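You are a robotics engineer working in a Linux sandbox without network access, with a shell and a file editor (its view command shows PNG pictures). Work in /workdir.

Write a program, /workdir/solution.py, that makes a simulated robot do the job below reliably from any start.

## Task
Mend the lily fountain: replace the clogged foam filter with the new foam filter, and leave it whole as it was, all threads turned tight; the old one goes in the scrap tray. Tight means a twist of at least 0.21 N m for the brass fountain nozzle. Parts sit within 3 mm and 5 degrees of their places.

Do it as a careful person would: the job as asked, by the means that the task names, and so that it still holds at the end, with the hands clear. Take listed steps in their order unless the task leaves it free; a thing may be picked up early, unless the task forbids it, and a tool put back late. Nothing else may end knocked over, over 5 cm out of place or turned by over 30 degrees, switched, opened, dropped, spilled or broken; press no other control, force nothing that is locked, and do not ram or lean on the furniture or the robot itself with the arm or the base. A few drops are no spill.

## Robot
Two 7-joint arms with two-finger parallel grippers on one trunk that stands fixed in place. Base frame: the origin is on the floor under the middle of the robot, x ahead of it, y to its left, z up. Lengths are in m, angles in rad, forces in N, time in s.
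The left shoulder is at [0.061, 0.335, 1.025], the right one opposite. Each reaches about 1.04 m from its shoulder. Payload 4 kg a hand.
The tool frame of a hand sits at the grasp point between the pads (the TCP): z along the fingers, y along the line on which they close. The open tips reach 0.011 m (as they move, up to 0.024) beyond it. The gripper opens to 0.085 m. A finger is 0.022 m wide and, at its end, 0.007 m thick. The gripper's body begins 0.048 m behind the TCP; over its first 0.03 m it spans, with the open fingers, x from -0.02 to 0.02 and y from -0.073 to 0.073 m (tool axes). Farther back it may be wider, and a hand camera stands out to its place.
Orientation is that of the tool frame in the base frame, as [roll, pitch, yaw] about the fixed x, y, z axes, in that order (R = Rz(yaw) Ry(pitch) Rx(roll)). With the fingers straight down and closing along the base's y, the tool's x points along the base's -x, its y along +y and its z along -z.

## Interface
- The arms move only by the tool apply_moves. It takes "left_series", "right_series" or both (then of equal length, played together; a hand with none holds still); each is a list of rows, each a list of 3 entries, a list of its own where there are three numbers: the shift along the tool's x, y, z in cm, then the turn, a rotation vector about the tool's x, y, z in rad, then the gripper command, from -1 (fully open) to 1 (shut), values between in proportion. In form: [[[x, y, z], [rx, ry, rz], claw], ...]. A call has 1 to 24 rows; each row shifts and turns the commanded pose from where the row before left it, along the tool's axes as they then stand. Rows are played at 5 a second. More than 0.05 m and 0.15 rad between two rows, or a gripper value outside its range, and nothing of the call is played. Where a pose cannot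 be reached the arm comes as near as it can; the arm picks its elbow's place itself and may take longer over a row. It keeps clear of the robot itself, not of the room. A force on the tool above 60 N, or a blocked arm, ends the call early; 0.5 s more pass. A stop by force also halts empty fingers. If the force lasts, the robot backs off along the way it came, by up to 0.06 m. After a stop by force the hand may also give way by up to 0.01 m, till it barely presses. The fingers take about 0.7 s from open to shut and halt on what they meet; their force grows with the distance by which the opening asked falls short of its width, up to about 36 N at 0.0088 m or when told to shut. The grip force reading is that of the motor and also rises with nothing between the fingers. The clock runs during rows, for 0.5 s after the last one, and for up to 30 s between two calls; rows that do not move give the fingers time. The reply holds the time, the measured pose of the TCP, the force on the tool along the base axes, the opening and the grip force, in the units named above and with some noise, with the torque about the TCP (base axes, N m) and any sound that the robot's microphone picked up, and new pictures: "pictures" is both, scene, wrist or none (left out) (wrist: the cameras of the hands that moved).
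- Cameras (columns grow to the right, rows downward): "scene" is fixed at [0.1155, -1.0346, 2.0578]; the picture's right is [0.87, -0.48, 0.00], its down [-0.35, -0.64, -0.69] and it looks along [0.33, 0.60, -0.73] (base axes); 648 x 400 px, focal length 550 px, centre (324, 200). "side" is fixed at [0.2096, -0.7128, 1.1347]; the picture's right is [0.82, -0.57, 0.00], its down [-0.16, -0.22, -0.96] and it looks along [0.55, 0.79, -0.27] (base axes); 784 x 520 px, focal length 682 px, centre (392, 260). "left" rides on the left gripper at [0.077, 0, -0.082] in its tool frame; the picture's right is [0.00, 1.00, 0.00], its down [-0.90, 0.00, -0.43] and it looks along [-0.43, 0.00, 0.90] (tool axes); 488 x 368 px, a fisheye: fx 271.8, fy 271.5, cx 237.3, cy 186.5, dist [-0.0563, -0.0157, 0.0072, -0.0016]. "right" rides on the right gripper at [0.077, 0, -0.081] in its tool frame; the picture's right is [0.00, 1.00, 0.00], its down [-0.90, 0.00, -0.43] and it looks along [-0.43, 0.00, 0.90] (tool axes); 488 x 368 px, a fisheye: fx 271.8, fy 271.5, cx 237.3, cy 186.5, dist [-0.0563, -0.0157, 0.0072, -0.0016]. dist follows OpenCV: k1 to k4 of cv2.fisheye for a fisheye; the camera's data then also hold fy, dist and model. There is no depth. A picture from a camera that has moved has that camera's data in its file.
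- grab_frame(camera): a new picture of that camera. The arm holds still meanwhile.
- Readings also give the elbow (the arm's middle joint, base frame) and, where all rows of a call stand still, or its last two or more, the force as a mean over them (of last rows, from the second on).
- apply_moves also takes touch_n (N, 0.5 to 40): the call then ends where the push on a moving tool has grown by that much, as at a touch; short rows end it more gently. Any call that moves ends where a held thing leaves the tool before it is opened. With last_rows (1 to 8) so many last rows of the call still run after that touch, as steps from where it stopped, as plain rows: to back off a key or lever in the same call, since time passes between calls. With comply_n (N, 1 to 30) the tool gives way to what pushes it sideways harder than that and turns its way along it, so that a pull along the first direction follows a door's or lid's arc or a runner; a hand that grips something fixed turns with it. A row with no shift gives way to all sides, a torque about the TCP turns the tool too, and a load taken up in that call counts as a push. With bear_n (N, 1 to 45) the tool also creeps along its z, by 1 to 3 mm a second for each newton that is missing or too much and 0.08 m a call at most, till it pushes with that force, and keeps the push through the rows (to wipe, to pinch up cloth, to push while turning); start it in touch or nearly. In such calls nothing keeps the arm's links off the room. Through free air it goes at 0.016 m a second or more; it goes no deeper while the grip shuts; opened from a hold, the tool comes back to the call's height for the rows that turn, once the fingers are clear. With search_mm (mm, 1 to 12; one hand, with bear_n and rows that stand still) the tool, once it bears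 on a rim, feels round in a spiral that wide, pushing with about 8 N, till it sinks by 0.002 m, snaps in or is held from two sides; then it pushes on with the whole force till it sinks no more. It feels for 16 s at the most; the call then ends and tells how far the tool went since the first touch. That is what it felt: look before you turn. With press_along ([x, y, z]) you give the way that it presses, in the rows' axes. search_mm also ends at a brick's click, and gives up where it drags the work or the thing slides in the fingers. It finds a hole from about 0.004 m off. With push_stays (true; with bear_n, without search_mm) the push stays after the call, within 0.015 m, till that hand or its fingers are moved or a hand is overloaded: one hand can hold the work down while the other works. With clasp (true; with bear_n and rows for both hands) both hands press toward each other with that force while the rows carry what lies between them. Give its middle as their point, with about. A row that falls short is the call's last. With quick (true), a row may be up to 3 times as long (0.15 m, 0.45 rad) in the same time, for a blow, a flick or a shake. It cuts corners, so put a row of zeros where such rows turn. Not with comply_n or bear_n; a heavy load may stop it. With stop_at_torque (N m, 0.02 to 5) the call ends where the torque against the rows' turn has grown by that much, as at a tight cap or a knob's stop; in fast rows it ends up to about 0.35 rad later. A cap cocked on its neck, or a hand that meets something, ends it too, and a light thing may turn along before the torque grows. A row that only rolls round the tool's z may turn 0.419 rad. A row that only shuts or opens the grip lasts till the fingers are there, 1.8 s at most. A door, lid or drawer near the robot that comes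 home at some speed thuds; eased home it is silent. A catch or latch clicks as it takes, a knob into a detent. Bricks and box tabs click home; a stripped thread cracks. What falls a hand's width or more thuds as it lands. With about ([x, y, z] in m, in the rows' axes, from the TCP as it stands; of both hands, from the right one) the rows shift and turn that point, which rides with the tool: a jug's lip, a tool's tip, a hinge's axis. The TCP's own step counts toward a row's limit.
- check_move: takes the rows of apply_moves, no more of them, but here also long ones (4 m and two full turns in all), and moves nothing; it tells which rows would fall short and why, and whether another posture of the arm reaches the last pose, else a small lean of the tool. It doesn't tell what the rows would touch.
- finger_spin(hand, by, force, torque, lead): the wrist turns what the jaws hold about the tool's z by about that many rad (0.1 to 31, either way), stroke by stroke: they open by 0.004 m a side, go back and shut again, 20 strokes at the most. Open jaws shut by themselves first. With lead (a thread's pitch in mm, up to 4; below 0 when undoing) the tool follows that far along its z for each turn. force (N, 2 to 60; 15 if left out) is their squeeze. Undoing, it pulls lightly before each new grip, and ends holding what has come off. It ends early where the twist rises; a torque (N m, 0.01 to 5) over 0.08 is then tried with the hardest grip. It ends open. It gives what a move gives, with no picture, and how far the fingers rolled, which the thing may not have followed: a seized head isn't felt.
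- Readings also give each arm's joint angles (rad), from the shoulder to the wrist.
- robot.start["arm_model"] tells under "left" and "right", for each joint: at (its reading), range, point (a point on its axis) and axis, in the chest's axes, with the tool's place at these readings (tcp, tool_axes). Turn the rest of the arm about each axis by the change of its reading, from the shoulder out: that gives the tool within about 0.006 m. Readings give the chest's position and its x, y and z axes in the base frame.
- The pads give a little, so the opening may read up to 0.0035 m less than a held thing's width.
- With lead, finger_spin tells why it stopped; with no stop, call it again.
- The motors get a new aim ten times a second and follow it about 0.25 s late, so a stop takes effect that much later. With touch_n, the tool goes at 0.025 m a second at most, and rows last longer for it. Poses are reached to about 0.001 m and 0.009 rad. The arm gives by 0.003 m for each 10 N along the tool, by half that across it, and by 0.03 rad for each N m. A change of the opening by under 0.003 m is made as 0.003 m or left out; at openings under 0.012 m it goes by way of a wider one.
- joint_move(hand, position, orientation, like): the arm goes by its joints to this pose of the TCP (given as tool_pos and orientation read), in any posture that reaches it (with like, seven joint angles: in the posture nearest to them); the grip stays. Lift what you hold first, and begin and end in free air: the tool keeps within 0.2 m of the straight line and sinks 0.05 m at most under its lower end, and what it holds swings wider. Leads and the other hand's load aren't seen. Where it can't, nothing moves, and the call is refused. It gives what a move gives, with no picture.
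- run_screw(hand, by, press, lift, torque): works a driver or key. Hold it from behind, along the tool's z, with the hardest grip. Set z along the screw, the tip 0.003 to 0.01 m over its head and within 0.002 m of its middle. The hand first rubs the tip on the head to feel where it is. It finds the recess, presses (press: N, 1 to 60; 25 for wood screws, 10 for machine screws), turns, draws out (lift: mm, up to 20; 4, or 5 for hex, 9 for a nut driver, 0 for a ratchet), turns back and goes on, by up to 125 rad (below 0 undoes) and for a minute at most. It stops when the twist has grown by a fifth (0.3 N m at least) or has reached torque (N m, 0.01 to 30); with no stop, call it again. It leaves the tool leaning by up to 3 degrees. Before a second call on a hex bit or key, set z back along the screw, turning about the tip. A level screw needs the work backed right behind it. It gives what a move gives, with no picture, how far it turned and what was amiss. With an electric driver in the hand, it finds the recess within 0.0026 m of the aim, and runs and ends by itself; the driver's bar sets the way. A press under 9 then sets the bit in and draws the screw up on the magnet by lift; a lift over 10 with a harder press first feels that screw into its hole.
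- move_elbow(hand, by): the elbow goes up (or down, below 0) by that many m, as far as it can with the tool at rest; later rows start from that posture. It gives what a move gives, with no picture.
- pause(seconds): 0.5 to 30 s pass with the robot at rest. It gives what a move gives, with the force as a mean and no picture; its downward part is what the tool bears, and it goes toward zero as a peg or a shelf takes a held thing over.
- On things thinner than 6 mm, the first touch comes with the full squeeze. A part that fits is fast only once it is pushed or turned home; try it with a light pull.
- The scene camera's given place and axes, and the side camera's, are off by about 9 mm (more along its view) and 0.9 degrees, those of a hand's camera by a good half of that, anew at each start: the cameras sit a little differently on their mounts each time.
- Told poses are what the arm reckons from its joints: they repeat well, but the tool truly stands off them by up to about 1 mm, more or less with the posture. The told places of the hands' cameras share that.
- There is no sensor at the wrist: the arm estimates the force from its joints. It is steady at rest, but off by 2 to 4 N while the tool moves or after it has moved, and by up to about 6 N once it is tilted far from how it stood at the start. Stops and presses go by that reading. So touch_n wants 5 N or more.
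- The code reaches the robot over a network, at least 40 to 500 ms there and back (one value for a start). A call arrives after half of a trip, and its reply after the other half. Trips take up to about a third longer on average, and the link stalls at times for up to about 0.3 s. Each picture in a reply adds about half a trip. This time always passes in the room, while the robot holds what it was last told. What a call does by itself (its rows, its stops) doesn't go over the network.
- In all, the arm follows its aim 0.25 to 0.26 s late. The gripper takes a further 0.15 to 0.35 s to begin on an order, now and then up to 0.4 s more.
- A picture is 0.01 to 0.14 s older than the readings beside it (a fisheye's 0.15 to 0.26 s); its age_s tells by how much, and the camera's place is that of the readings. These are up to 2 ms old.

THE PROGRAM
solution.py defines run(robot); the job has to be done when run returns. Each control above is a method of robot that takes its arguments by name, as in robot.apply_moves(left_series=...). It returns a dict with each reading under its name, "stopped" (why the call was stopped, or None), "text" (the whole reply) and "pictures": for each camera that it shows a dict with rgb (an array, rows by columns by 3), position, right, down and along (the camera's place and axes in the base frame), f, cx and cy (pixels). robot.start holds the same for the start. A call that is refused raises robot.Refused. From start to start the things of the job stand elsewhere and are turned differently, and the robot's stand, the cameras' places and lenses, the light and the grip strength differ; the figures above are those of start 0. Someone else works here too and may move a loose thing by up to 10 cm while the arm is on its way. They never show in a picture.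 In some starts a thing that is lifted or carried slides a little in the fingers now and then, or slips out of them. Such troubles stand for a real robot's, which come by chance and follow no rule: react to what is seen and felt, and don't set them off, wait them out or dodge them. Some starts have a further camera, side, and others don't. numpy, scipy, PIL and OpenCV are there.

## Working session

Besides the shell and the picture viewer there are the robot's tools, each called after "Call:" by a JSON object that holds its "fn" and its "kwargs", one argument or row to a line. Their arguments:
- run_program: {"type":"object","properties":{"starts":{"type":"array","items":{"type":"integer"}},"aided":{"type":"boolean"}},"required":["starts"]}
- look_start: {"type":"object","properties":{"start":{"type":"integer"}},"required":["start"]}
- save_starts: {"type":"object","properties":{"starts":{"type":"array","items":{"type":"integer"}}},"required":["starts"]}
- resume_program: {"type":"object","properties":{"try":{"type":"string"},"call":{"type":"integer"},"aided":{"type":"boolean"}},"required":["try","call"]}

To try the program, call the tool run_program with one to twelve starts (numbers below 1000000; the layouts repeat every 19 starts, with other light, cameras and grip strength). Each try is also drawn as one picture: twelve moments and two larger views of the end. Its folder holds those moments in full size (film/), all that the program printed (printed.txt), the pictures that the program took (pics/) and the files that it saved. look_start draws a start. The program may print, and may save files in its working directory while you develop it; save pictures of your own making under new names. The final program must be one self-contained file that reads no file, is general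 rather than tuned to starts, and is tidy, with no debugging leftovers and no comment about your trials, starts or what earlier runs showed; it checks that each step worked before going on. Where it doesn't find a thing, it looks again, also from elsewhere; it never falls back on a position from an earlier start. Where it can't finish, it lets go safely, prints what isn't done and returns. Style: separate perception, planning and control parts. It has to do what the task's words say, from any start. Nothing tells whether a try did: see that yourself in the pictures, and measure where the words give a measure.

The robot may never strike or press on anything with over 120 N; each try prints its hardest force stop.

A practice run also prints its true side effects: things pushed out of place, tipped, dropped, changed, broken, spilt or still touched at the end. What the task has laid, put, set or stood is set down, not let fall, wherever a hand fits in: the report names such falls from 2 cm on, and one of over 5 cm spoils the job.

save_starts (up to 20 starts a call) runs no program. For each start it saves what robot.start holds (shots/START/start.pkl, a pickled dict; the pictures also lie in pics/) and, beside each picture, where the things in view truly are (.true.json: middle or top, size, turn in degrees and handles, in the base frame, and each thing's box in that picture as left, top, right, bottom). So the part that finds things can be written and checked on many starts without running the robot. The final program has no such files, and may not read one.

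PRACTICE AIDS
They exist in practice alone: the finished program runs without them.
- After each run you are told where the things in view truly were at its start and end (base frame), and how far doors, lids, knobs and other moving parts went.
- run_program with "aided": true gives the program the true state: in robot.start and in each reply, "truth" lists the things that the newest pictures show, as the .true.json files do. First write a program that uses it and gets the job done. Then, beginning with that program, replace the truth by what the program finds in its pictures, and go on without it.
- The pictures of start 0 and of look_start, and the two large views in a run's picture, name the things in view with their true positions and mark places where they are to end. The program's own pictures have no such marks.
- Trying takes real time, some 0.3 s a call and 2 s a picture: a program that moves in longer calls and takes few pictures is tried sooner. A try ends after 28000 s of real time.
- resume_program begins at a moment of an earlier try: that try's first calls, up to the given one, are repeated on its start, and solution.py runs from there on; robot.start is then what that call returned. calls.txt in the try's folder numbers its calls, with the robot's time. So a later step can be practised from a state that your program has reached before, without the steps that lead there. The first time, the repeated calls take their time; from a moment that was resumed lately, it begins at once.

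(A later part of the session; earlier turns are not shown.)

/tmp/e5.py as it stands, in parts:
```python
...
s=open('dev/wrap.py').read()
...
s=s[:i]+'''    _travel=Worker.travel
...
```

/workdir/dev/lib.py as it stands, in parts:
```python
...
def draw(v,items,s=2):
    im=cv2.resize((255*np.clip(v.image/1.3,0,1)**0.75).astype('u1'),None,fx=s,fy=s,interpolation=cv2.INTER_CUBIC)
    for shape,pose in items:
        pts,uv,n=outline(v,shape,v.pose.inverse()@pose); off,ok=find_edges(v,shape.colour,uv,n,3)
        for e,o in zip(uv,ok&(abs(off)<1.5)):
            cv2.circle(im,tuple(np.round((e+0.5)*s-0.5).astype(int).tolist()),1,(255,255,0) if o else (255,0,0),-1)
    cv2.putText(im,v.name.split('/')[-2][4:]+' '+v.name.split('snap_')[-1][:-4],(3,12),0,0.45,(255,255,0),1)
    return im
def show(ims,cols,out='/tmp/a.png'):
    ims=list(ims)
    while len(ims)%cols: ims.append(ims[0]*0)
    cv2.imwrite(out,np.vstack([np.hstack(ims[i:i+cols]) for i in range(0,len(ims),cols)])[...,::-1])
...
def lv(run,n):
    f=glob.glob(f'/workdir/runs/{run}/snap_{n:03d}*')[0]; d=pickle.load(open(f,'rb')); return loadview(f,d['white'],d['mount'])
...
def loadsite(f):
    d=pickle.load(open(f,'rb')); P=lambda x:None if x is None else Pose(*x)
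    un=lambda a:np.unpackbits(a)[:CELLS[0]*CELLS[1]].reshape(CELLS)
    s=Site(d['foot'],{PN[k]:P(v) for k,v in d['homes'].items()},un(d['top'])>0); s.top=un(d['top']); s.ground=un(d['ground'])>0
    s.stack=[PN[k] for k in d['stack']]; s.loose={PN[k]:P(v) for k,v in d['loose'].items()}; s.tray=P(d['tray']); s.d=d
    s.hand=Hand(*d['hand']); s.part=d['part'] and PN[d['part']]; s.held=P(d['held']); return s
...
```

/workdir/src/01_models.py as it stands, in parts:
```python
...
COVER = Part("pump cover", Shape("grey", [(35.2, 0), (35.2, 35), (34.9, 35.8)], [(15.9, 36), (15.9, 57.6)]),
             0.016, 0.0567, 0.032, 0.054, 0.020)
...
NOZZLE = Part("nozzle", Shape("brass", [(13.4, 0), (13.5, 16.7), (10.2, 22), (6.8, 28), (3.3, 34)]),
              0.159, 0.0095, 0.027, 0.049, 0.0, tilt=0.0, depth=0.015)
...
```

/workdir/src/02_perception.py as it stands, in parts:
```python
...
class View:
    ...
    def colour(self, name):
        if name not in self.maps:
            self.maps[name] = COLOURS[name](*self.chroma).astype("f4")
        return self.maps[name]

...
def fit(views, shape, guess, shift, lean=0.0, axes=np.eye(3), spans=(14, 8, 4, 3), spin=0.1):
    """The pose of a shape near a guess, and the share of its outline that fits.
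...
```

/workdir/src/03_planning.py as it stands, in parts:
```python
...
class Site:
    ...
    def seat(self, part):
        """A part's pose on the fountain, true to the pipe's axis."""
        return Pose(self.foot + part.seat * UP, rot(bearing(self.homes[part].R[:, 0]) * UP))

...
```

Call:
{"fn": "run_program", "kwargs": {
  "starts": [300,301,302,303,304,305,306,307,308,309,310,311]
}}

```text
start 300: the program ran to its end; ended at 672 s after 338 calls; force stops 0; side effects: none; picture: runs/019_start300/film.png
truly, at the start (base frame, m): fountain basin middle [0.571, 0.136, 0.826], turned -116.0 degrees; new foam filter middle [0.659, 0.346, 0.752], turned -113.0 degrees; pump cover middle [0.571, 0.136, 0.785], turned -116.0 degrees; large lily dish middle [0.571, 0.136, 0.836], turned -116.0 degrees; small lily dish middle [0.571, 0.136, 0.879], turned -116.0 degrees; brass fountain nozzle middle [0.571, 0.136, 0.916], turned -116.0 degrees; scrap top [0.491, -0.091, 0.744], turned -93.0 degrees; scrap tray middle [0.491, -0.091, 0.751], turned -93.0 degrees
truly, at the end (base frame, m): fountain basin middle [0.571, 0.136, 0.826], turned -116.0 degrees; new foam filter middle [0.57, 0.136, 0.768], turned -131.0 degrees; pump cover middle [0.57, 0.136, 0.785], turned -116.0 degrees; large lily dish middle [0.571, 0.135, 0.836], turned -115.0 degrees; small lily dish middle [0.571, 0.135, 0.879], turned -112.0 degrees; brass fountain nozzle middle [0.571, 0.136, 0.916], turned -71.0 degrees; clogged foam filter middle [0.49, -0.093, 0.756], turned -140.0 degrees; scrap top [0.491, -0.091, 0.744], turned -93.0 degrees; scrap tray middle [0.491, -0.091, 0.751], turned -93.0 degrees
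The fountain is mended and the clogged filter is in the scrap tray.

start 301: the program ran to its end; ended at 719 s after 449 calls; force stops 0; side effects: none; picture: runs/019_start301/film.png
truly, at the start (base frame, m): fountain basin middle [0.499, 0.042, 0.826], turned -81.0 degrees; new foam filter middle [0.445, 0.299, 0.752], turned 89.0 degrees; pump cover middle [0.499, 0.042, 0.785], turned -81.0 degrees; large lily dish middle [0.499, 0.042, 0.836], turned -81.0 degrees; small lily dish middle [0.499, 0.042, 0.879], turned -81.0 degrees; brass fountain nozzle middle [0.499, 0.042, 0.916], turned -81.0 degrees; scrap top [0.533, -0.21, 0.744], turned -119.0 degrees; lily fountain leaflet middle [0.75, 0.031, 0.873], turned -89.0 degrees; scrap tray middle [0.533, -0.21, 0.751], turned -119.0 degrees
truly, at the end (base frame, m): fountain basin middle [0.499, 0.042, 0.826], turned -81.0 degrees; new foam filter middle [0.498, 0.041, 0.768], turned 67.0 degrees; pump cover middle [0.5, 0.041, 0.785], turned -80.0 degrees; large lily dish middle [0.499, 0.041, 0.836], turned -81.0 degrees; small lily dish middle [0.499, 0.041, 0.879], turned -84.0 degrees; brass fountain nozzle middle [0.499, 0.042, 0.916], turned -34.0 degrees; clogged foam filter middle [0.53, -0.211, 0.756], turned -97.0 degrees; scrap top [0.533, -0.21, 0.744], turned -119.0 degrees; lily fountain leaflet middle [0.75, 0.031, 0.873], turned -89.0 degrees
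The new filter has slipped out of the fingers.
The fountain is mended and the clogged filter is in the scrap tray.

start 302: the program ran to its end; ended at 616 s after 346 calls; force stops 0; side effects: none; picture: runs/019_start302/film.png
truly, at the start (base frame, m): fountain basin middle [0.575, 0.163, 0.826], turned -97.0 degrees; new foam filter middle [0.442, 0.367, 0.752], turned 77.0 degrees; pump cover middle [0.575, 0.163, 0.785], turned -97.0 degrees; large lily dish middle [0.575, 0.163, 0.836], turned -97.0 degrees; small lily dish middle [0.575, 0.163, 0.879], turned -97.0 degrees; brass fountain nozzle middle [0.575, 0.163, 0.916], turned -97.0 degrees; scrap top [0.516, -0.084, 0.744], turned -117.0 degrees; scrap tray middle [0.516, -0.084, 0.751], turned -117.0 degrees
truly, at the end (base frame, m): fountain basin middle [0.576, 0.163, 0.826], turned -97.0 degrees; new foam filter middle [0.574, 0.162, 0.768], turned 24.0 degrees; pump cover middle [0.576, 0.163, 0.785], turned -98.0 degrees; large lily dish middle [0.576, 0.162, 0.836], turned -97.0 degrees; small lily dish middle [0.576, 0.162, 0.879], turned -98.0 degrees; brass fountain nozzle middle [0.576, 0.163, 0.916], turned -47.0 degrees; clogged foam filter middle [0.515, -0.082, 0.756], turned -121.0 degrees; scrap top [0.516, -0.084, 0.744], turned -117.0 degrees; scrap tray middle [0.516, -0.084, 0.751], turned -117.0 degrees
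The fountain is mended and the clogged filter is in the scrap tray.

start 303: the program ran to its end; ended at 649 s after 374 calls; force stops 0; side effects: none; picture: runs/019_start303/film.png
truly, at the start (base frame, m): fountain basin middle [0.56, 0.197, 0.826], turned -52.0 degrees; new foam filter middle [0.609, 0.439, 0.752], turned -14.0 degrees; pump cover middle [0.56, 0.197, 0.785], turned -52.0 degrees; large lily dish middle [0.56, 0.197, 0.836], turned -52.0 degrees; small lily dish middle [0.56, 0.197, 0.879], turned -52.0 degrees; brass fountain nozzle middle [0.56, 0.197, 0.916], turned -52.0 degrees; scrap top [0.455, -0.061, 0.744], turned -63.0 degrees; scrap tray middle [0.455, -0.061, 0.751], turned -63.0 degrees; lily fountain leaflet middle [0.873, 0.297, 0.873], turned -89.0 degrees
truly, at the end (base frame, m): fountain basin middle [0.56, 0.197, 0.826], turned -52.0 degrees; new foam filter middle [0.559, 0.198, 0.768], turned -36.0 degrees; pump cover middle [0.559, 0.197, 0.785], turned -66.0 degrees; large lily dish middle [0.56, 0.197, 0.836], turned -52.0 degrees; small lily dish middle [0.559, 0.197, 0.879], turned -52.0 degrees; brass fountain nozzle middle [0.56, 0.197, 0.916], turned 39.0 degrees; clogged foam filter middle [0.46, -0.066, 0.756], turned -81.0 degrees; scrap top [0.455, -0.061, 0.744], turned -63.0 degrees; scrap tray middle [0.455, -0.061, 0.751], turned -63.0 degrees
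The fountain is mended and the clogged filter is in the scrap tray.

start 304: the program ran to its end; ended at 1019 s after 627 calls; force stops 0; side effects: none; picture: runs/019_start304/film.png
truly, at the start (base frame, m): fountain basin middle [0.623, -0.029, 0.826], turned -83.0 degrees; new foam filter middle [0.694, 0.31, 0.752], turned -90.0 degrees; pump cover middle [0.623, -0.029, 0.785], turned -83.0 degrees; large lily dish middle [0.623, -0.029, 0.836], turned -83.0 degrees; small lily dish middle [0.623, -0.029, 0.879], turned -83.0 degrees; brass fountain nozzle middle [0.623, -0.029, 0.916], turned -83.0 degrees; scrap top [0.722, -0.259, 0.744], turned -58.0 degrees
truly, at the end (base frame, m): fountain basin middle [0.622, -0.028, 0.826], turned -83.0 degrees; new foam filter middle [0.623, -0.028, 0.768], turned -114.0 degrees; pump cover middle [0.621, -0.028, 0.785], turned -81.0 degrees; large lily dish middle [0.622, -0.028, 0.836], turned -83.0 degrees; small lily dish middle [0.622, -0.028, 0.879], turned -83.0 degrees; brass fountain nozzle middle [0.622, -0.028, 0.916], turned -64.0 degrees; clogged foam filter middle [0.721, -0.26, 0.756], turned -92.0 degrees; scrap top [0.722, -0.259, 0.744], turned -58.0 degrees
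The fountain is mended and the clogged filter is in the scrap tray.

start 305: the program ran to its end; ended at 662 s after 373 calls; force stops 0; side effects: none; picture: runs/019_start305/film.png
truly, at the start (base frame, m): fountain basin middle [0.634, 0.16, 0.826], turned -126.0 degrees; new foam filter middle [0.676, 0.371, 0.752], turned 122.0 degrees; pump cover middle [0.634, 0.16, 0.785], turned -126.0 degrees; large lily dish middle [0.634, 0.16, 0.836], turned -126.0 degrees; small lily dish middle [0.634, 0.16, 0.879], turned -126.0 degrees; brass fountain nozzle middle [0.634, 0.16, 0.916], turned -126.0 degrees; scrap top [0.611, -0.083, 0.744], turned -106.0 degrees; scrap tray middle [0.611, -0.083, 0.751], turned -106.0 degrees
truly, at the end (base frame, m): fountain basin middle [0.634, 0.16, 0.826], turned -126.0 degrees; new foam filter middle [0.633, 0.16, 0.768], turned 101.0 degrees; pump cover middle [0.634, 0.16, 0.785], turned -128.0 degrees; large lily dish middle [0.634, 0.16, 0.836], turned -127.0 degrees; small lily dish middle [0.634, 0.161, 0.879], turned -130.0 degrees; brass fountain nozzle middle [0.634, 0.16, 0.916], turned 44.0 degrees; clogged foam filter middle [0.61, -0.084, 0.756], turned -146.0 degrees; scrap top [0.611, -0.083, 0.744], turned -106.0 degrees; scrap tray middle [0.611, -0.083, 0.751], turned -106.0 degrees
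The fountain is mended and the clogged filter is in the scrap tray.

start 306: the program ran to its end; ended at 630 s after 330 calls; force stops 0; side effects: none; picture: runs/019_start306/film.png
truly, at the start (base frame, m): fountain basin middle [0.732, 0.145, 0.826], turned -88.0 degrees; new foam filter middle [0.564, 0.368, 0.752], turned 5.0 degrees; pump cover middle [0.732, 0.145, 0.785], turned -88.0 degrees; large lily dish middle [0.732, 0.145, 0.836], turned -88.0 degrees; small lily dish middle [0.732, 0.145, 0.879], turned -88.0 degrees; brass fountain nozzle middle [0.732, 0.145, 0.916], turned -88.0 degrees; scrap top [0.738, -0.079, 0.744], turned -92.0 degrees; scrap tray middle [0.738, -0.079, 0.751], turned -92.0 degrees
truly, at the end (base frame, m): fountain basin middle [0.732, 0.145, 0.826], turned -88.0 degrees; new foam filter middle [0.732, 0.146, 0.768], turned -13.0 degrees; pump cover middle [0.732, 0.145, 0.785], turned -88.0 degrees; large lily dish middle [0.732, 0.145, 0.836], turned -91.0 degrees; small lily dish middle [0.732, 0.146, 0.879], turned -89.0 degrees; brass fountain nozzle middle [0.732, 0.145, 0.916], turned -38.0 degrees; clogged foam filter middle [0.735, -0.077, 0.756], turned -104.0 degrees; scrap top [0.738, -0.079, 0.744], turned -92.0 degrees
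The fountain is mended and the clogged filter is in the scrap tray.

start 307: the program ran to its end; ended at 579 s after 351 calls; force stops 0; side effects: none; picture: runs/019_start307/film.png
truly, at the start (base frame, m): fountain basin middle [0.712, 0.136, 0.826], turned -60.0 degrees; new foam filter middle [0.707, 0.409, 0.752], turned -63.0 degrees; pump cover middle [0.712, 0.136, 0.785], turned -60.0 degrees; large lily dish middle [0.712, 0.136, 0.836], turned -60.0 degrees; small lily dish middle [0.712, 0.136, 0.879], turned -60.0 degrees; brass fountain nozzle middle [0.712, 0.136, 0.916], turned -60.0 degrees; scrap top [0.794, -0.12, 0.744], turned -127.0 degrees
truly, at the end (base frame, m): fountain basin middle [0.712, 0.135, 0.826], turned -60.0 degrees; new foam filter middle [0.711, 0.135, 0.768], turned -88.0 degrees; pump cover middle [0.712, 0.135, 0.785], turned -61.0 degrees; large lily dish middle [0.712, 0.136, 0.836], turned -66.0 degrees; small lily dish middle [0.712, 0.136, 0.879], turned -65.0 degrees; brass fountain nozzle middle [0.712, 0.135, 0.916], turned 27.0 degrees; clogged foam filter middle [0.792, -0.121, 0.756], turned -75.0 degrees; scrap top [0.794, -0.12, 0.744], turned -127.0 degrees
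The fountain is mended and the clogged filter is in the scrap tray.

start 308: the program ran to its end; ended at 617 s after 341 calls; force stops 0; side effects: none; picture: runs/019_start308/film.png
truly, at the start (base frame, m): fountain basin middle [0.579, 0.007, 0.826], turned -86.0 degrees; new foam filter middle [0.464, 0.182, 0.752], turned -88.0 degrees; pump cover middle [0.579, 0.007, 0.785], turned -86.0 degrees; large lily dish middle [0.579, 0.007, 0.836], turned -86.0 degrees; small lily dish middle [0.579, 0.007, 0.879], turned -86.0 degrees; brass fountain nozzle middle [0.579, 0.007, 0.916], turned -86.0 degrees; scrap top [0.576, -0.213, 0.744], turned -92.0 degrees; scrap tray middle [0.576, -0.213, 0.751], turned -92.0 degrees
truly, at the end (base frame, m): fountain basin middle [0.579, 0.006, 0.826], turned -86.0 degrees; new foam filter middle [0.578, 0.006, 0.768], turned -112.0 degrees; pump cover middle [0.578, 0.007, 0.785], turned -85.0 degrees; large lily dish middle [0.579, 0.006, 0.836], turned -85.0 degrees; small lily dish middle [0.58, 0.006, 0.879], turned -86.0 degrees; brass fountain nozzle middle [0.579, 0.006, 0.916], turned 82.0 degrees; clogged foam filter middle [0.573, -0.213, 0.756], turned -99.0 degrees; scrap top [0.576, -0.213, 0.744], turned -92.0 degrees
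The fountain is mended and the clogged filter is in the scrap tray.

start 309: the program ran to its end; ended at 612 s after 357 calls; force stops 0; side effects: none; picture: runs/019_start309/film.png
truly, at the start (base frame, m): fountain basin middle [0.562, 0.024, 0.826], turned -127.0 degrees; new foam filter middle [0.563, 0.263, 0.752], turned -62.0 degrees; pump cover middle [0.562, 0.024, 0.785], turned -127.0 degrees; large lily dish middle [0.562, 0.024, 0.836], turned -127.0 degrees; small lily dish middle [0.562, 0.024, 0.879], turned -127.0 degrees; brass fountain nozzle middle [0.562, 0.024, 0.916], turned -127.0 degrees; scrap top [0.661, -0.262, 0.744], turned -81.0 degrees; scrap tray middle [0.661, -0.262, 0.751], turned -81.0 degrees
truly, at the end (base frame, m): fountain basin middle [0.562, 0.025, 0.826], turned -127.0 degrees; new foam filter middle [0.561, 0.025, 0.768], turned -82.0 degrees; pump cover middle [0.561, 0.025, 0.785], turned -127.0 degrees; large lily dish middle [0.561, 0.025, 0.836], turned -127.0 degrees; small lily dish middle [0.561, 0.024, 0.879], turned -125.0 degrees; brass fountain nozzle middle [0.562, 0.025, 0.916], turned 27.0 degrees; clogged foam filter middle [0.66, -0.263, 0.756], turned -140.0 degrees; scrap top [0.661, -0.262, 0.744], turned -81.0 degrees
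The fountain is mended and the clogged filter is in the scrap tray.

start 310: the program ran to its end; ended at 678 s after 402 calls; force stops 0; side effects: none; picture: runs/019_start310/film.png
truly, at the start (base frame, m): fountain basin middle [0.719, 0.105, 0.826], turned -90.0 degrees; new foam filter middle [0.691, 0.277, 0.752], turned -129.0 degrees; pump cover middle [0.719, 0.105, 0.785], turned -90.0 degrees; large lily dish middle [0.719, 0.105, 0.836], turned -90.0 degrees; small lily dish middle [0.719, 0.105, 0.879], turned -90.0 degrees; brass fountain nozzle middle [0.719, 0.105, 0.916], turned -90.0 degrees; scrap top [0.611, -0.104, 0.744], turned -75.0 degrees; scrap tray middle [0.611, -0.104, 0.751], turned -75.0 degrees
truly, at the end (base frame, m): fountain basin middle [0.719, 0.105, 0.826], turned -90.0 degrees; new foam filter middle [0.719, 0.104, 0.768], turned -128.0 degrees; pump cover middle [0.719, 0.104, 0.785], turned -97.0 degrees; large lily dish middle [0.72, 0.104, 0.836], turned -94.0 degrees; small lily dish middle [0.719, 0.105, 0.879], turned -90.0 degrees; brass fountain nozzle middle [0.719, 0.105, 0.916], turned 22.0 degrees; clogged foam filter middle [0.605, -0.105, 0.756], turned -109.0 degrees; scrap top [0.611, -0.104, 0.744], turned -75.0 degrees; scrap tray middle [0.611, -0.104, 0.751], turned -75.0 degrees
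The pump cover has slipped out of the fingers.
The pump cover has slipped out of the fingers.
The fountain is mended and the clogged filter is in the scrap tray.

start 311: the program ran to its end; ended at 676 s after 351 calls; force stops 0; side effects: none; picture: runs/019_start311/film.png
truly, at the start (base frame, m): fountain basin middle [0.581, 0.164, 0.826], turned -98.0 degrees; new foam filter middle [0.631, 0.357, 0.752], turned -43.0 degrees; pump cover middle [0.581, 0.164, 0.785], turned -98.0 degrees; large lily dish middle [0.581, 0.164, 0.836], turned -98.0 degrees; small lily dish middle [0.581, 0.164, 0.879], turned -98.0 degrees; brass fountain nozzle middle [0.581, 0.164, 0.916], turned -98.0 degrees; scrap top [0.562, -0.159, 0.744], turned -88.0 degrees; scrap tray middle [0.562, -0.159, 0.751], turned -88.0 degrees
truly, at the end (base frame, m): fountain basin middle [0.581, 0.164, 0.826], turned -98.0 degrees; new foam filter middle [0.579, 0.163, 0.768], turned -67.0 degrees; pump cover middle [0.58, 0.163, 0.785], turned -98.0 degrees; large lily dish middle [0.581, 0.163, 0.836], turned -98.0 degrees; small lily dish middle [0.581, 0.163, 0.879], turned -101.0 degrees; brass fountain nozzle middle [0.581, 0.164, 0.916], turned -37.0 degrees; clogged foam filter middle [0.563, -0.159, 0.756], turned -124.0 degrees; scrap top [0.562, -0.159, 0.744], turned -88.0 degrees
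The fountain is mended and the clogged filter is in the scrap tray.
```

```bash
cd /workdir; grep 'STEP\|  !' runs/019_start304/log.txt | sed 's/stack.*loose//' | cut -c1-170 | head -50; for r in 301 310; do echo == $r; grep -B3 -A1 '!step' runs/019_start$r/log.txt | sed 's/ q \[[^]]*\]//' | cut -c1-230; done
```

```text
  =step STEP call 65 hold nozzle  {'new f': [694.0, 310.0, 740.0]}
  =step STEP call 74 hold None  {'new f': [694.0, 310.0, 740.0], 'nozzl': [679.0, 121.0, 740.0]}
  =step STEP call 91 hold small dish  {'new f': [694.0, 310.0, 740.0], 'nozzl': [679.0, 121.0, 740.0]}
  =step STEP call 100 hold None  {'new f': [694.0, 310.0, 740.0], 'nozzl': [679.0, 121.0, 740.0], 'small': [579.0, 141.0, 740.0]}
  =step STEP call 115 hold large dish  {'new f': [694.0, 310.0, 740.0], 'nozzl': [679.0, 121.0, 740.0], 'small': [579.0, 141.0, 740.0]}
  =step STEP call 125 hold None  {'new f': [694.0, 310.0, 740.0], 'nozzl': [679.0, 121.0, 740.0], 'small': [579.0, 141.0, 740.0], 'large': [820.0, 340.0, 740.0]}
  =step STEP call 137 hold pump cover  {'new f': [694.0, 310.0, 740.0], 'nozzl': [679.0, 121.0, 740.0], 'small': [579.0, 141.0, 740.0], 'large': [820.0, 340.0, 740.0]}
  =step STEP call 146 hold None  {'new f': [694.0, 310.0, 740.0], 'nozzl': [679.0, 121.0, 740.0], 'small': [579.0, 141.0, 740.0], 'large': [820.0, 340.0, 740.0], 'pump ':
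  =step STEP call 157 hold clogged filter  {'new f': [694.0, 310.0, 740.0], 'nozzl': [679.0, 121.0, 740.0], 'small': [579.0, 141.0, 740.0], 'large': [820.0, 340.0, 740.0]
  =step STEP call 174 hold None  {'new f': [694.0, 310.0, 740.0], 'nozzl': [679.0, 121.0, 740.0], 'small': [579.0, 141.0, 740.0], 'large': [820.0, 340.0, 740.0], 'pump ':
  =step STEP call 186 hold new filter  {'nozzl': [679.0, 121.0, 740.0], 'small': [579.0, 141.0, 740.0], 'large': [820.0, 340.0, 740.0], 'pump ': [759.0, 61.0, 740.0], 'cl
  =step STEP call 204 hold None  {'nozzl': [679.0, 121.0, 740.0], 'small': [579.0, 141.0, 740.0], 'large': [820.0, 340.0, 740.0], 'pump ': [759.0, 61.0, 740.0], 'clogg': 
  =step STEP call 213 hold None  {'nozzl': [679.0, 121.0, 740.0], 'small': [579.0, 141.0, 740.0], 'large': [820.0, 340.0, 740.0], 'pump ': None, 'clogg': [721.0, -260.0, 
  =step STEP call 231 hold None  {'nozzl': [679.0, 121.0, 740.0], 'small': [579.0, 141.0, 740.0], 'large': [820.0, 340.0, 740.0], 'pump ': [759.0, 61.0, 740.0], 'clogg': 
  =step STEP call 239 hold None  {'nozzl': [679.0, 121.0, 740.0], 'small': [579.0, 141.0, 740.0], 'large': [820.0, 340.0, 740.0], 'pump ': None, 'clogg': [721.0, -260.0, 
  =step STEP call 257 hold None  {'nozzl': [679.0, 121.0, 740.0], 'small': [579.0, 141.0, 740.0], 'large': [820.0, 340.0, 740.0], 'pump ': [759.0, 61.0, 740.0], 'clogg': 
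  =step STEP call 265 hold None  {'nozzl': [679.0, 121.0, 740.0], 'small': [579.0, 141.0, 740.0], 'large': [820.0, 340.0, 740.0], 'pump ': None, 'clogg': [721.0, -260.0, 
  =step STEP call 283 hold None  {'nozzl': [679.0, 121.0, 740.0], 'small': [579.0, 141.0, 740.0], 'large': [820.0, 340.0, 740.0], 'pump ': [759.0, 61.0, 740.0], 'clogg': 
  =step STEP call 291 hold None  {'nozzl': [679.0, 121.0, 740.0], 'small': [579.0, 141.0, 740.0], 'large': [820.0, 340.0, 740.0], 'pump ': None, 'clogg': [721.0, -260.0, 
  =step STEP call 309 hold None  {'nozzl': [679.0, 121.0, 740.0], 'small': [579.0, 141.0, 740.0], 'large': [820.0, 340.0, 740.0], 'pump ': [759.0, 61.0, 740.0], 'clogg': 
  =step STEP call 317 hold None  {'nozzl': [679.0, 121.0, 740.0], 'small': [579.0, 141.0, 740.0], 'large': [820.0, 340.0, 740.0], 'pump ': None, 'clogg': [721.0, -260.0, 
  =step STEP call 335 hold None  {'nozzl': [679.0, 121.0, 740.0], 'small': [579.0, 141.0, 740.0], 'large': [820.0, 340.0, 740.0], 'pump ': [759.0, 61.0, 740.0], 'clogg': 
  =step STEP call 343 hold None  {'nozzl': [679.0, 121.0, 740.0], 'small': [579.0, 141.0, 740.0], 'large': [820.0, 340.0, 740.0], 'pump ': None, 'clogg': [721.0, -260.0, 
  =step STEP call 361 hold None  {'nozzl': [679.0, 121.0, 740.0], 'small': [579.0, 141.0, 740.0], 'large': [820.0, 340.0, 740.0], 'pump ': [759.0, 61.0, 740.0], 'clogg': 
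  =step STEP call 369 hold None  {'nozzl': [679.0, 121.0, 740.0], 'small': [579.0, 141.0, 740.0], 'large': [820.0, 340.0, 740.0], 'pump ': None, 'clogg': [721.0, -260.0, 
  =step STEP call 387 hold None  {'nozzl': [679.0, 121.0, 740.0], 'small': [579.0, 141.0, 740.0], 'large': [820.0, 340.0, 740.0], 'pump ': [759.0, 61.0, 740.0], 'clogg': 
  =step STEP call 395 hold None  {'nozzl': [679.0, 121.0, 740.0], 'small': [579.0, 141.0, 740.0], 'large': [820.0, 340.0, 740.0], 'pump ': None, 'clogg': [721.0, -260.0, 
  =step STEP call 413 hold None  {'nozzl': [679.0, 121.0, 740.0], 'small': [579.0, 141.0, 740.0], 'large': [820.0, 340.0, 740.0], 'pump ': [759.0, 61.0, 740.0], 'clogg': 
  =step STEP call 421 hold None  {'nozzl': [679.0, 121.0, 740.0], 'small': [579.0, 141.0, 740.0], 'large': [820.0, 340.0, 740.0], 'pump ': None, 'clogg': [721.0, -260.0, 
  =step STEP call 439 hold None  {'nozzl': [679.0, 121.0, 740.0], 'small': [579.0, 141.0, 740.0], 'large': [820.0, 340.0, 740.0], 'pump ': [759.0, 61.0, 740.0], 'clogg': 
  =step STEP call 450 hold pump cover  {'nozzl': [679.0, 121.0, 740.0], 'small': [579.0, 141.0, 740.0], 'large': [820.0, 340.0, 740.0], 'clogg': [721.0, -260.0, 740.0]}
  =step STEP call 468 hold None  {'nozzl': [679.0, 121.0, 740.0], 'small': [579.0, 141.0, 740.0], 'large': [820.0, 340.0, 740.0], 'clogg': [721.0, -260.0, 740.0]}
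  =step STEP call 480 hold large dish  {'nozzl': [679.0, 121.0, 740.0], 'small': [579.0, 141.0, 740.0], 'clogg': [721.0, -260.0, 740.0]}
  =step STEP call 494 hold None  {'nozzl': [679.0, 121.0, 740.0], 'small': [579.0, 141.0, 740.0], 'clogg': [721.0, -260.0, 740.0]}
  =step STEP call 505 hold small dish  {'nozzl': [679.0, 121.0, 740.0], 'clogg': [721.0, -260.0, 740.0]}
  =step STEP call 521 hold None  {'nozzl': [679.0, 121.0, 740.0], 'clogg': [721.0, -260.0, 740.0]}
  =step STEP call 533 hold nozzle  {'clogg': [721.0, -260.0, 740.0]}
  =step STEP call 542 hold None  {'clogg': [721.0, -260.0, 740.0]}
  =step STEP call 584 hold None  {'clogg': [721.0, -260.0, 740.0], 'nozzl': None}
  =step STEP call 602 hold None  {'clogg': [721.0, -260.0, 740.0]}
  =step STEP call 626 hold None  {'clogg': [721.0, -260.0, 740.0]}
  =step STEP call 626 hold None  {'clogg': [721.0, -260.0, 740.0]}
== 301
  =still_there new filter True 
#217 358s close_on>grip 1 [0.5012, 0.3208, 0.7677] F [-0.1, -0.9, 2.4] w 0.0476 4.2 
#218 360s pick_up>shift 2 [0.5018, 0.3215, 0.785] F [-1.6, -1.9, 1.7] w 0.0465 0.2 stopped in row 2 : the held thing left the tool; the commanded pose is now the measured one
  !step Lost('the part has left the fingers')
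#219 361s book_loss>grip 1 [0.5016, 0.3213, 0.7853] F [-1.0, -0.5, -2.5] w 0.0703 0.0 
== 310
     fit in near: sup 0.92 d [0.2 0.  0.8]
  =check_load pump cover held [38.   0.  48.1] tilt 0.74 
#133 236s lift>shift 24 12 [0.7152, 0.1049, 0.8944] F [0.2, 4.4, -0.7] w 0.0196 0.0 stopped in row 16 : the held thing left the tool; the commanded pose is now the measured one
  !step Lost('the part has left the fingers')
#134 238s book_loss>grip 1 [0.7153, 0.1049, 0.8944] F [0.3, 4.4, -0.7] w 0.0536 0.0 
--
     fit in near: sup 0.91 d [ 0.3 -0.3  1.1]
  =check_load pump cover held [38.2 -0.3 47.9] tilt 0.75 
#160 279s lift>shift 24 12 [0.7151, 0.1042, 0.8521] F [0.8, 4.7, -0.6] w 0.0196 0.0 stopped in row 8 : the held thing left the tool; the commanded pose is now the measured one
  !step Lost('the part has left the fingers')
#161 281s book_loss>grip 1 [0.7149, 0.1045, 0.8526] F [0.6, 5.2, -0.1] w 0.0536 0.1 
```

View /workdir/runs/019_start304/film.png

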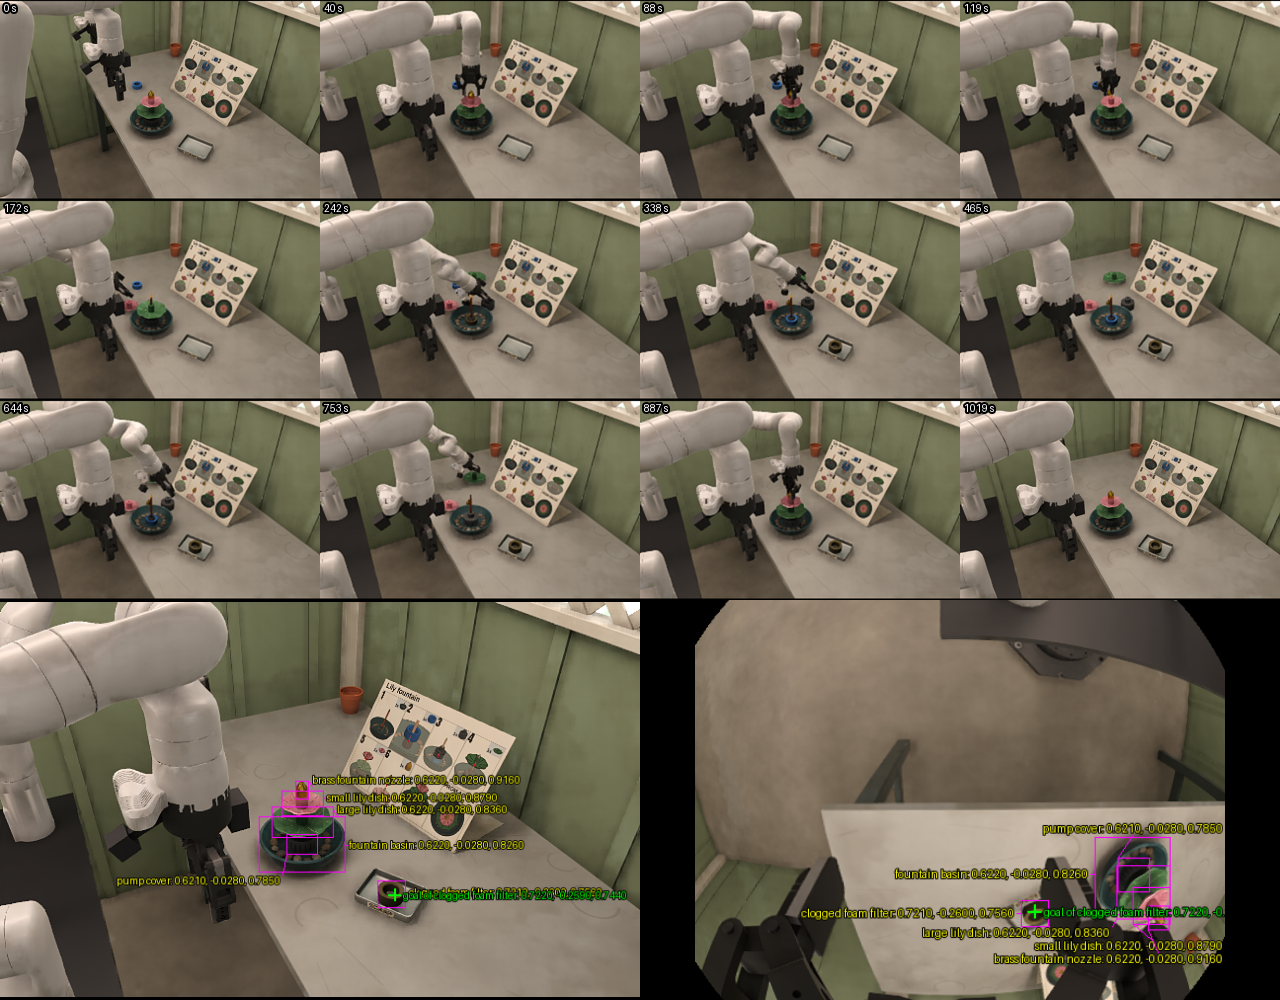

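```bash
cd /workdir; export OMP_NUM_THREADS=1; awk '/STEP call 204/,/STEP call 213/' runs/019_start304/log.txt | sed 's/ q \[[^]]*\]//' | cut -c1-150 | tail -n +2 | head -20;  awk '/STEP call 542/,/STEP call 584/' runs/019_start304/log.txt | grep 'snap\|fit in\|=nozzle_rise\|holds\|rose' | cut -c1-150
```

```text
#205 334s pick_up>grip 1 [0.6188, -0.0281, 0.8405] F [0.9, 0.7, 0.3] w 0.0541 0.1 
#206 337s travel>follow 15 [0.7538, 0.0602, 0.8613] F [0.4, 2.1, 2.0] w 0.0541 0.1 
   snap 41 still_there
  =still_there pump cover True 
#209 340s creep>follow 2 12 [0.7549, 0.0601, 0.8318] F [-0.4, 0.7, 2.4] w 0.0541 0.2 
#210 343s lower>shift 8 7 [0.7551, 0.0602, 0.8014] F [0.2, 1.4, 0.7] w 0.0541 0.0 
   snap 42 still_there
  =still_there pump cover False 
#213 345s pick_up>shift 4 [0.7546, 0.0604, 0.8617] F [0.2, 1.8, -0.4] w 0.0541 0.1 
  =step STEP call 213 hold None stack ['new f'] loose {'nozzl': [679.0, 121.0, 740.0], 'small': [579.0, 141.0, 740.0], 'large': [820.0, 340.0, 740.0],
   snap 132 nozzle_rise
     fit in nozzle_rise: sup 0.41 d [0. 0. 1.]
  =nozzle_rise 1.0 None None
   snap 133 nozzle_rise
     fit in nozzle_rise: sup 0.45 d [ 0.   0.  -0.3]
  =nozzle_rise -0.3 None None
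   snap 134 nozzle_rise
     fit in nozzle_rise: sup 0.41 d [ 0.   0.  -1.9]
  =nozzle_rise -1.9 None None
   snap 135 nozzle_rise
     fit in nozzle_rise: sup 0.37 d [ 0.  0. -2.]
  =nozzle_rise -2.0 None None
#572 919s holds_twist>grip 1 [0.6222, -0.028, 0.9223] F [-0.4, -0.6, 0.6] w 0.0373 0.0 q [ 0.5  1.  -0.4  0.6  0.3  1.5  1.7] 
#577 925s holds_twist>grip 1 [0.6229, -0.0293, 0.9233] F [-1.7, -0.7, 1.4] w 0.0277 35.4 q [ 0.8  1.1  0.8  0.7 -0.7  1.6  0.3] 
#578 927s holds_twist>roll 8 [0.6226, -0.03, 0.9233] F [-2.4, -3.4, -0.6] w 0.0277 36.0 q [ 0.8  1.   0.7  0.6 -0.6  1.6  0.7] 
#579 939s holds_twist>spin 1.5 20 0.27 1.25 [0.6223, -0.0298, 0.9232] F [-0.3, -1.0, 0.3] w 0.0413 0.1 q [ 0.8  1.   0.7  0.6 -0.6  1.6  0.8] the twis
#580 940s holds_twist>grip 1 [0.6224, -0.0298, 0.9233] F [-0.3, -1.0, 0.3] w 0.0492 0.1 q [ 0.8  1.   0.7  0.6 -0.6  1.6  0.8] 
  =holds_twist True
   snap 136 nozzle_rise
     fit in nozzle_rise: sup 0.28 d [ 0.  0. -0.]
  =nozzle_rise None None None
```

```bash
cd /workdir; export OMP_NUM_THREADS=1; cat > /tmp/v.py <<'E'
exec(open('dev/lib.py').read())
run='019_start304'; s=loadsite(f'runs/{run}/state_204.pkl'); ims=[]
for n in (41,42):
    v=lv(run,n); p,u=fit([v],COVER.shape,s.loose[COVER],(0.01,0.01,0)); print(u,v.white); ims.append(draw(v,[(COVER.shape,p)],1)); ims.append(np.dstack([(v.colour('grey')*255).astype('u1')]*3))
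for n in (133,136):
    v=lv(run,n); p,u=fit([v],NOZZLE.shape,s.seat(NOZZLE),(0,0,0.005),spans=(20,10,5,3)); print(u); ims.append(draw(v,[(NOZZLE.shape,p)],1)); ims.append(np.dstack([(v.colour('brass')*255).astype('u1')]*3))
show(ims,4)
E
python3 /tmp/v.py
```

```text
0.5185185185185185 [198. 169. 144.]
0.41916167664670656 [198. 169. 144.]
0.4507042253521127
0.28169014084507044
```

View /tmp/a.png

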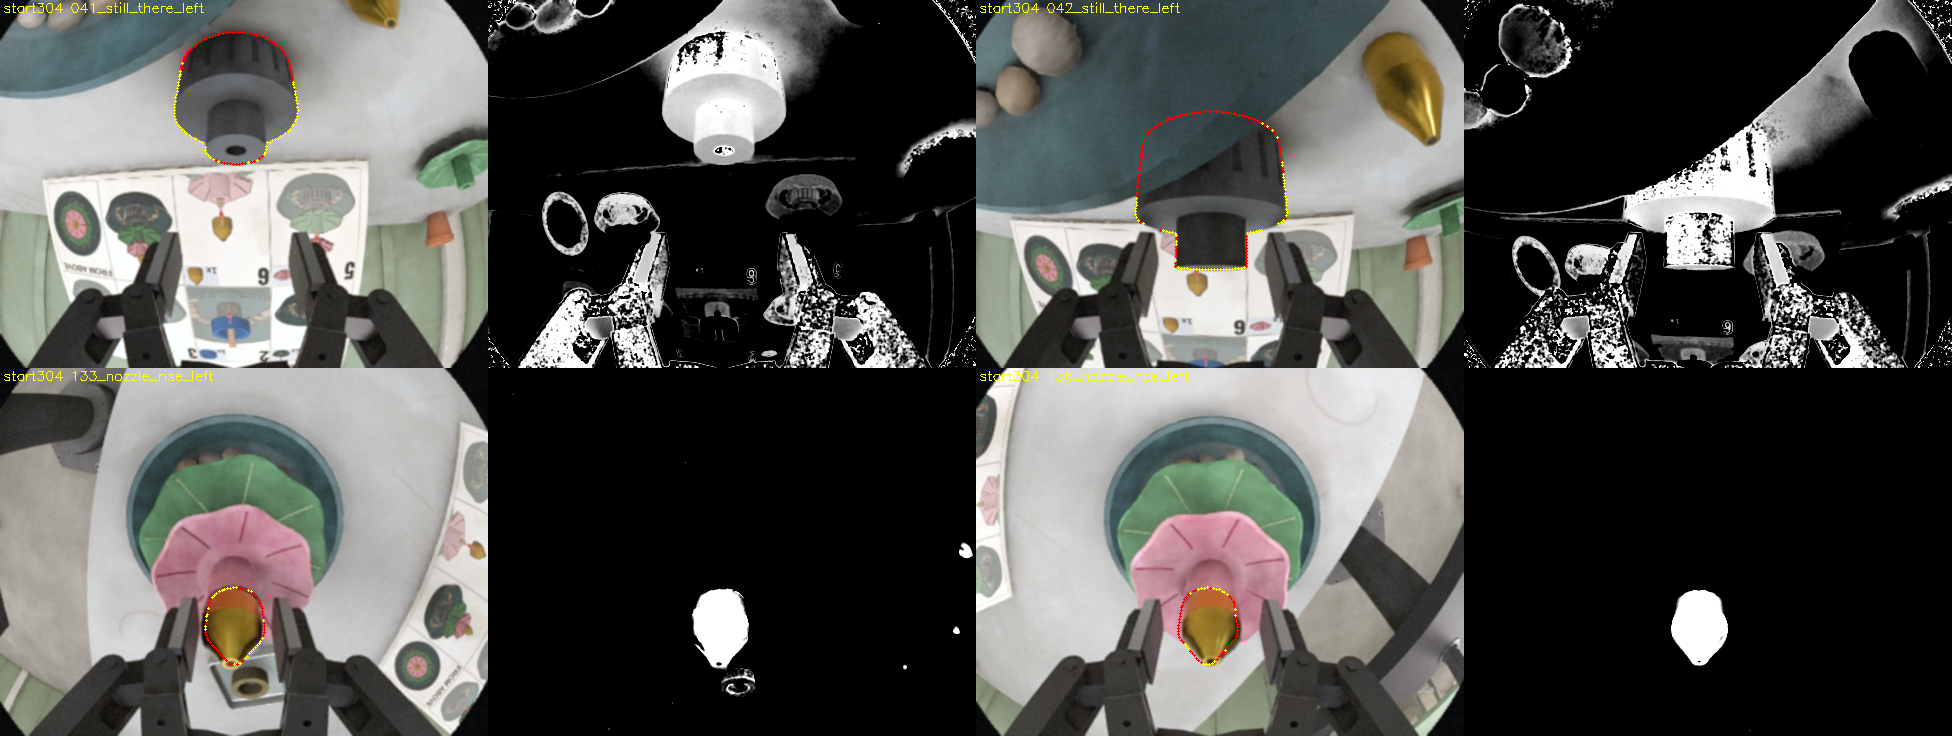

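```bash
cd /workdir; export OMP_NUM_THREADS=1; for r in runs/015* runs/019*; do echo -n "${r#runs/} "; grep 'fit in nozzle_rise' $r/log.txt | sed 's/.*sup //; s/ d \[ *[-0-9.]* *[-0-9.]* */:/; s/\]//; s/ //g' | tr '\n' ' '; echo; done; echo; for k in calibrate fountain_stayed check_seated take_stock near; do echo -n "$k: "; cat runs/015*/log.txt runs/019*/log.txt | grep "fit in $k\|=$k mount" | sed 's/.*sup //' | cut -d' ' -f1 | sort -n | awk '{a[NR]=$1} END{if(NR)print NR, a[1],a[2],a[3],a[5],a[10],a[int(NR/2)]; else print ""}'; done
```

```text
015_start101 0.55:3.3 0.62:2.1 0.55:1.6 0.43:0.4 0.66:0.6 
015_start103 0.63:2.7 0.74:2.6 0.71:1.8 0.69:0.8 0.70:-0.1 0.74:-0.1 
015_start104 
015_start106 
015_start108 0.65:4. 0.62:2.9 0.51:2.3 0.63:1.4 0.62:0.6 0.60:0.2 
015_start109 0.48:3.3 0.51:2.3 0.58:1.5 0.51:0.3 0.49:-0.3 0.78:0.1 
015_start110 0.64:4.8 0.75:4.1 0.53:3.1 0.55:2.3 0.65:1.4 0.72:0.5 0.67:0.5 
015_start111 
015_start113 0.67:4.2 0.41:3.3 0.40:2.5 0.41:1.7 0.42:0.6 0.71:0.1 
015_start96 0.65:3.6 0.69:2.4 0.65:1.8 0.54:0.5 0.65:-0. 0.70:-0.1 
015_start97 0.69:3.9 0.65:2.8 0.66:1.6 0.59:1.2 0.66:0.2 0.68:0.2 
015_start99 0.64:3.3 0.55:2.6 0.54:1.9 0.48:0.7 0.58:-0.3 0.66:-0.2 
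019_start300 0.67:3.7 0.58:2.9 0.62:1.8 0.54:1.2 0.58:0.1 0.75:-0.2 
019_start301 0.69:3.8 0.68:2.6 0.50:1.8 0.59:0.6 0.60:0. 0.71:-0.4 
019_start302 0.69:2.9 0.61:2.1 0.62:1.4 0.68:0.4 0.72:-0.5 0.62:0.1 
019_start303 0.57:4.1 0.62:3. 0.68:2.5 0.58:1.5 0.45:0.6 0.74:0.2 
019_start304 0.41:1. 0.45:-0.3 0.41:-1.9 0.37:-2. 0.28:-0. 0.36:-2.6 0.31:0.6 
019_start305 0.62:3.7 0.62:3.5 0.58:2.2 0.58:1.3 0.62:0.8 0.60:-0.4 
019_start306 0.54:4.1 0.59:3. 0.46:2. 0.46:-0.1 0.87:-0.1 
019_start307 0.62:3.5 0.61:2.5 0.50:1.6 0.70:0.7 0.77:-0.4 
019_start308 0.47:3.8 0.57:2.8 0.54:1.6 0.59:0.7 0.61:0.1 0.72:0.1 
019_start309 0.63:3.2 0.66:2.7 0.65:2.1 0.68:1. 0.60:0.3 0.63:-0.5 
019_start310 0.64:3.7 0.62:2.7 0.56:1.9 0.51:0.1 0.74:-0.4 
019_start311 0.68:3.7 0.60:2.9 0.47:2. 0.46:0.8 0.72:0.7 0.69:0. 

calibrate: 72 0.61 0.62 0.63 0.63 0.66 0.73
fountain_stayed: 331 0.30 0.30 0.30 0.31 0.31 0.46
check_seated: 97 0.15 0.40 0.43 0.45 0.48 0.82
take_stock: 37 0.25 0.45 0.48 0.55 0.74 0.86
near: 601 0.00 0.00 0.00 0.00 0.14 0.88
```

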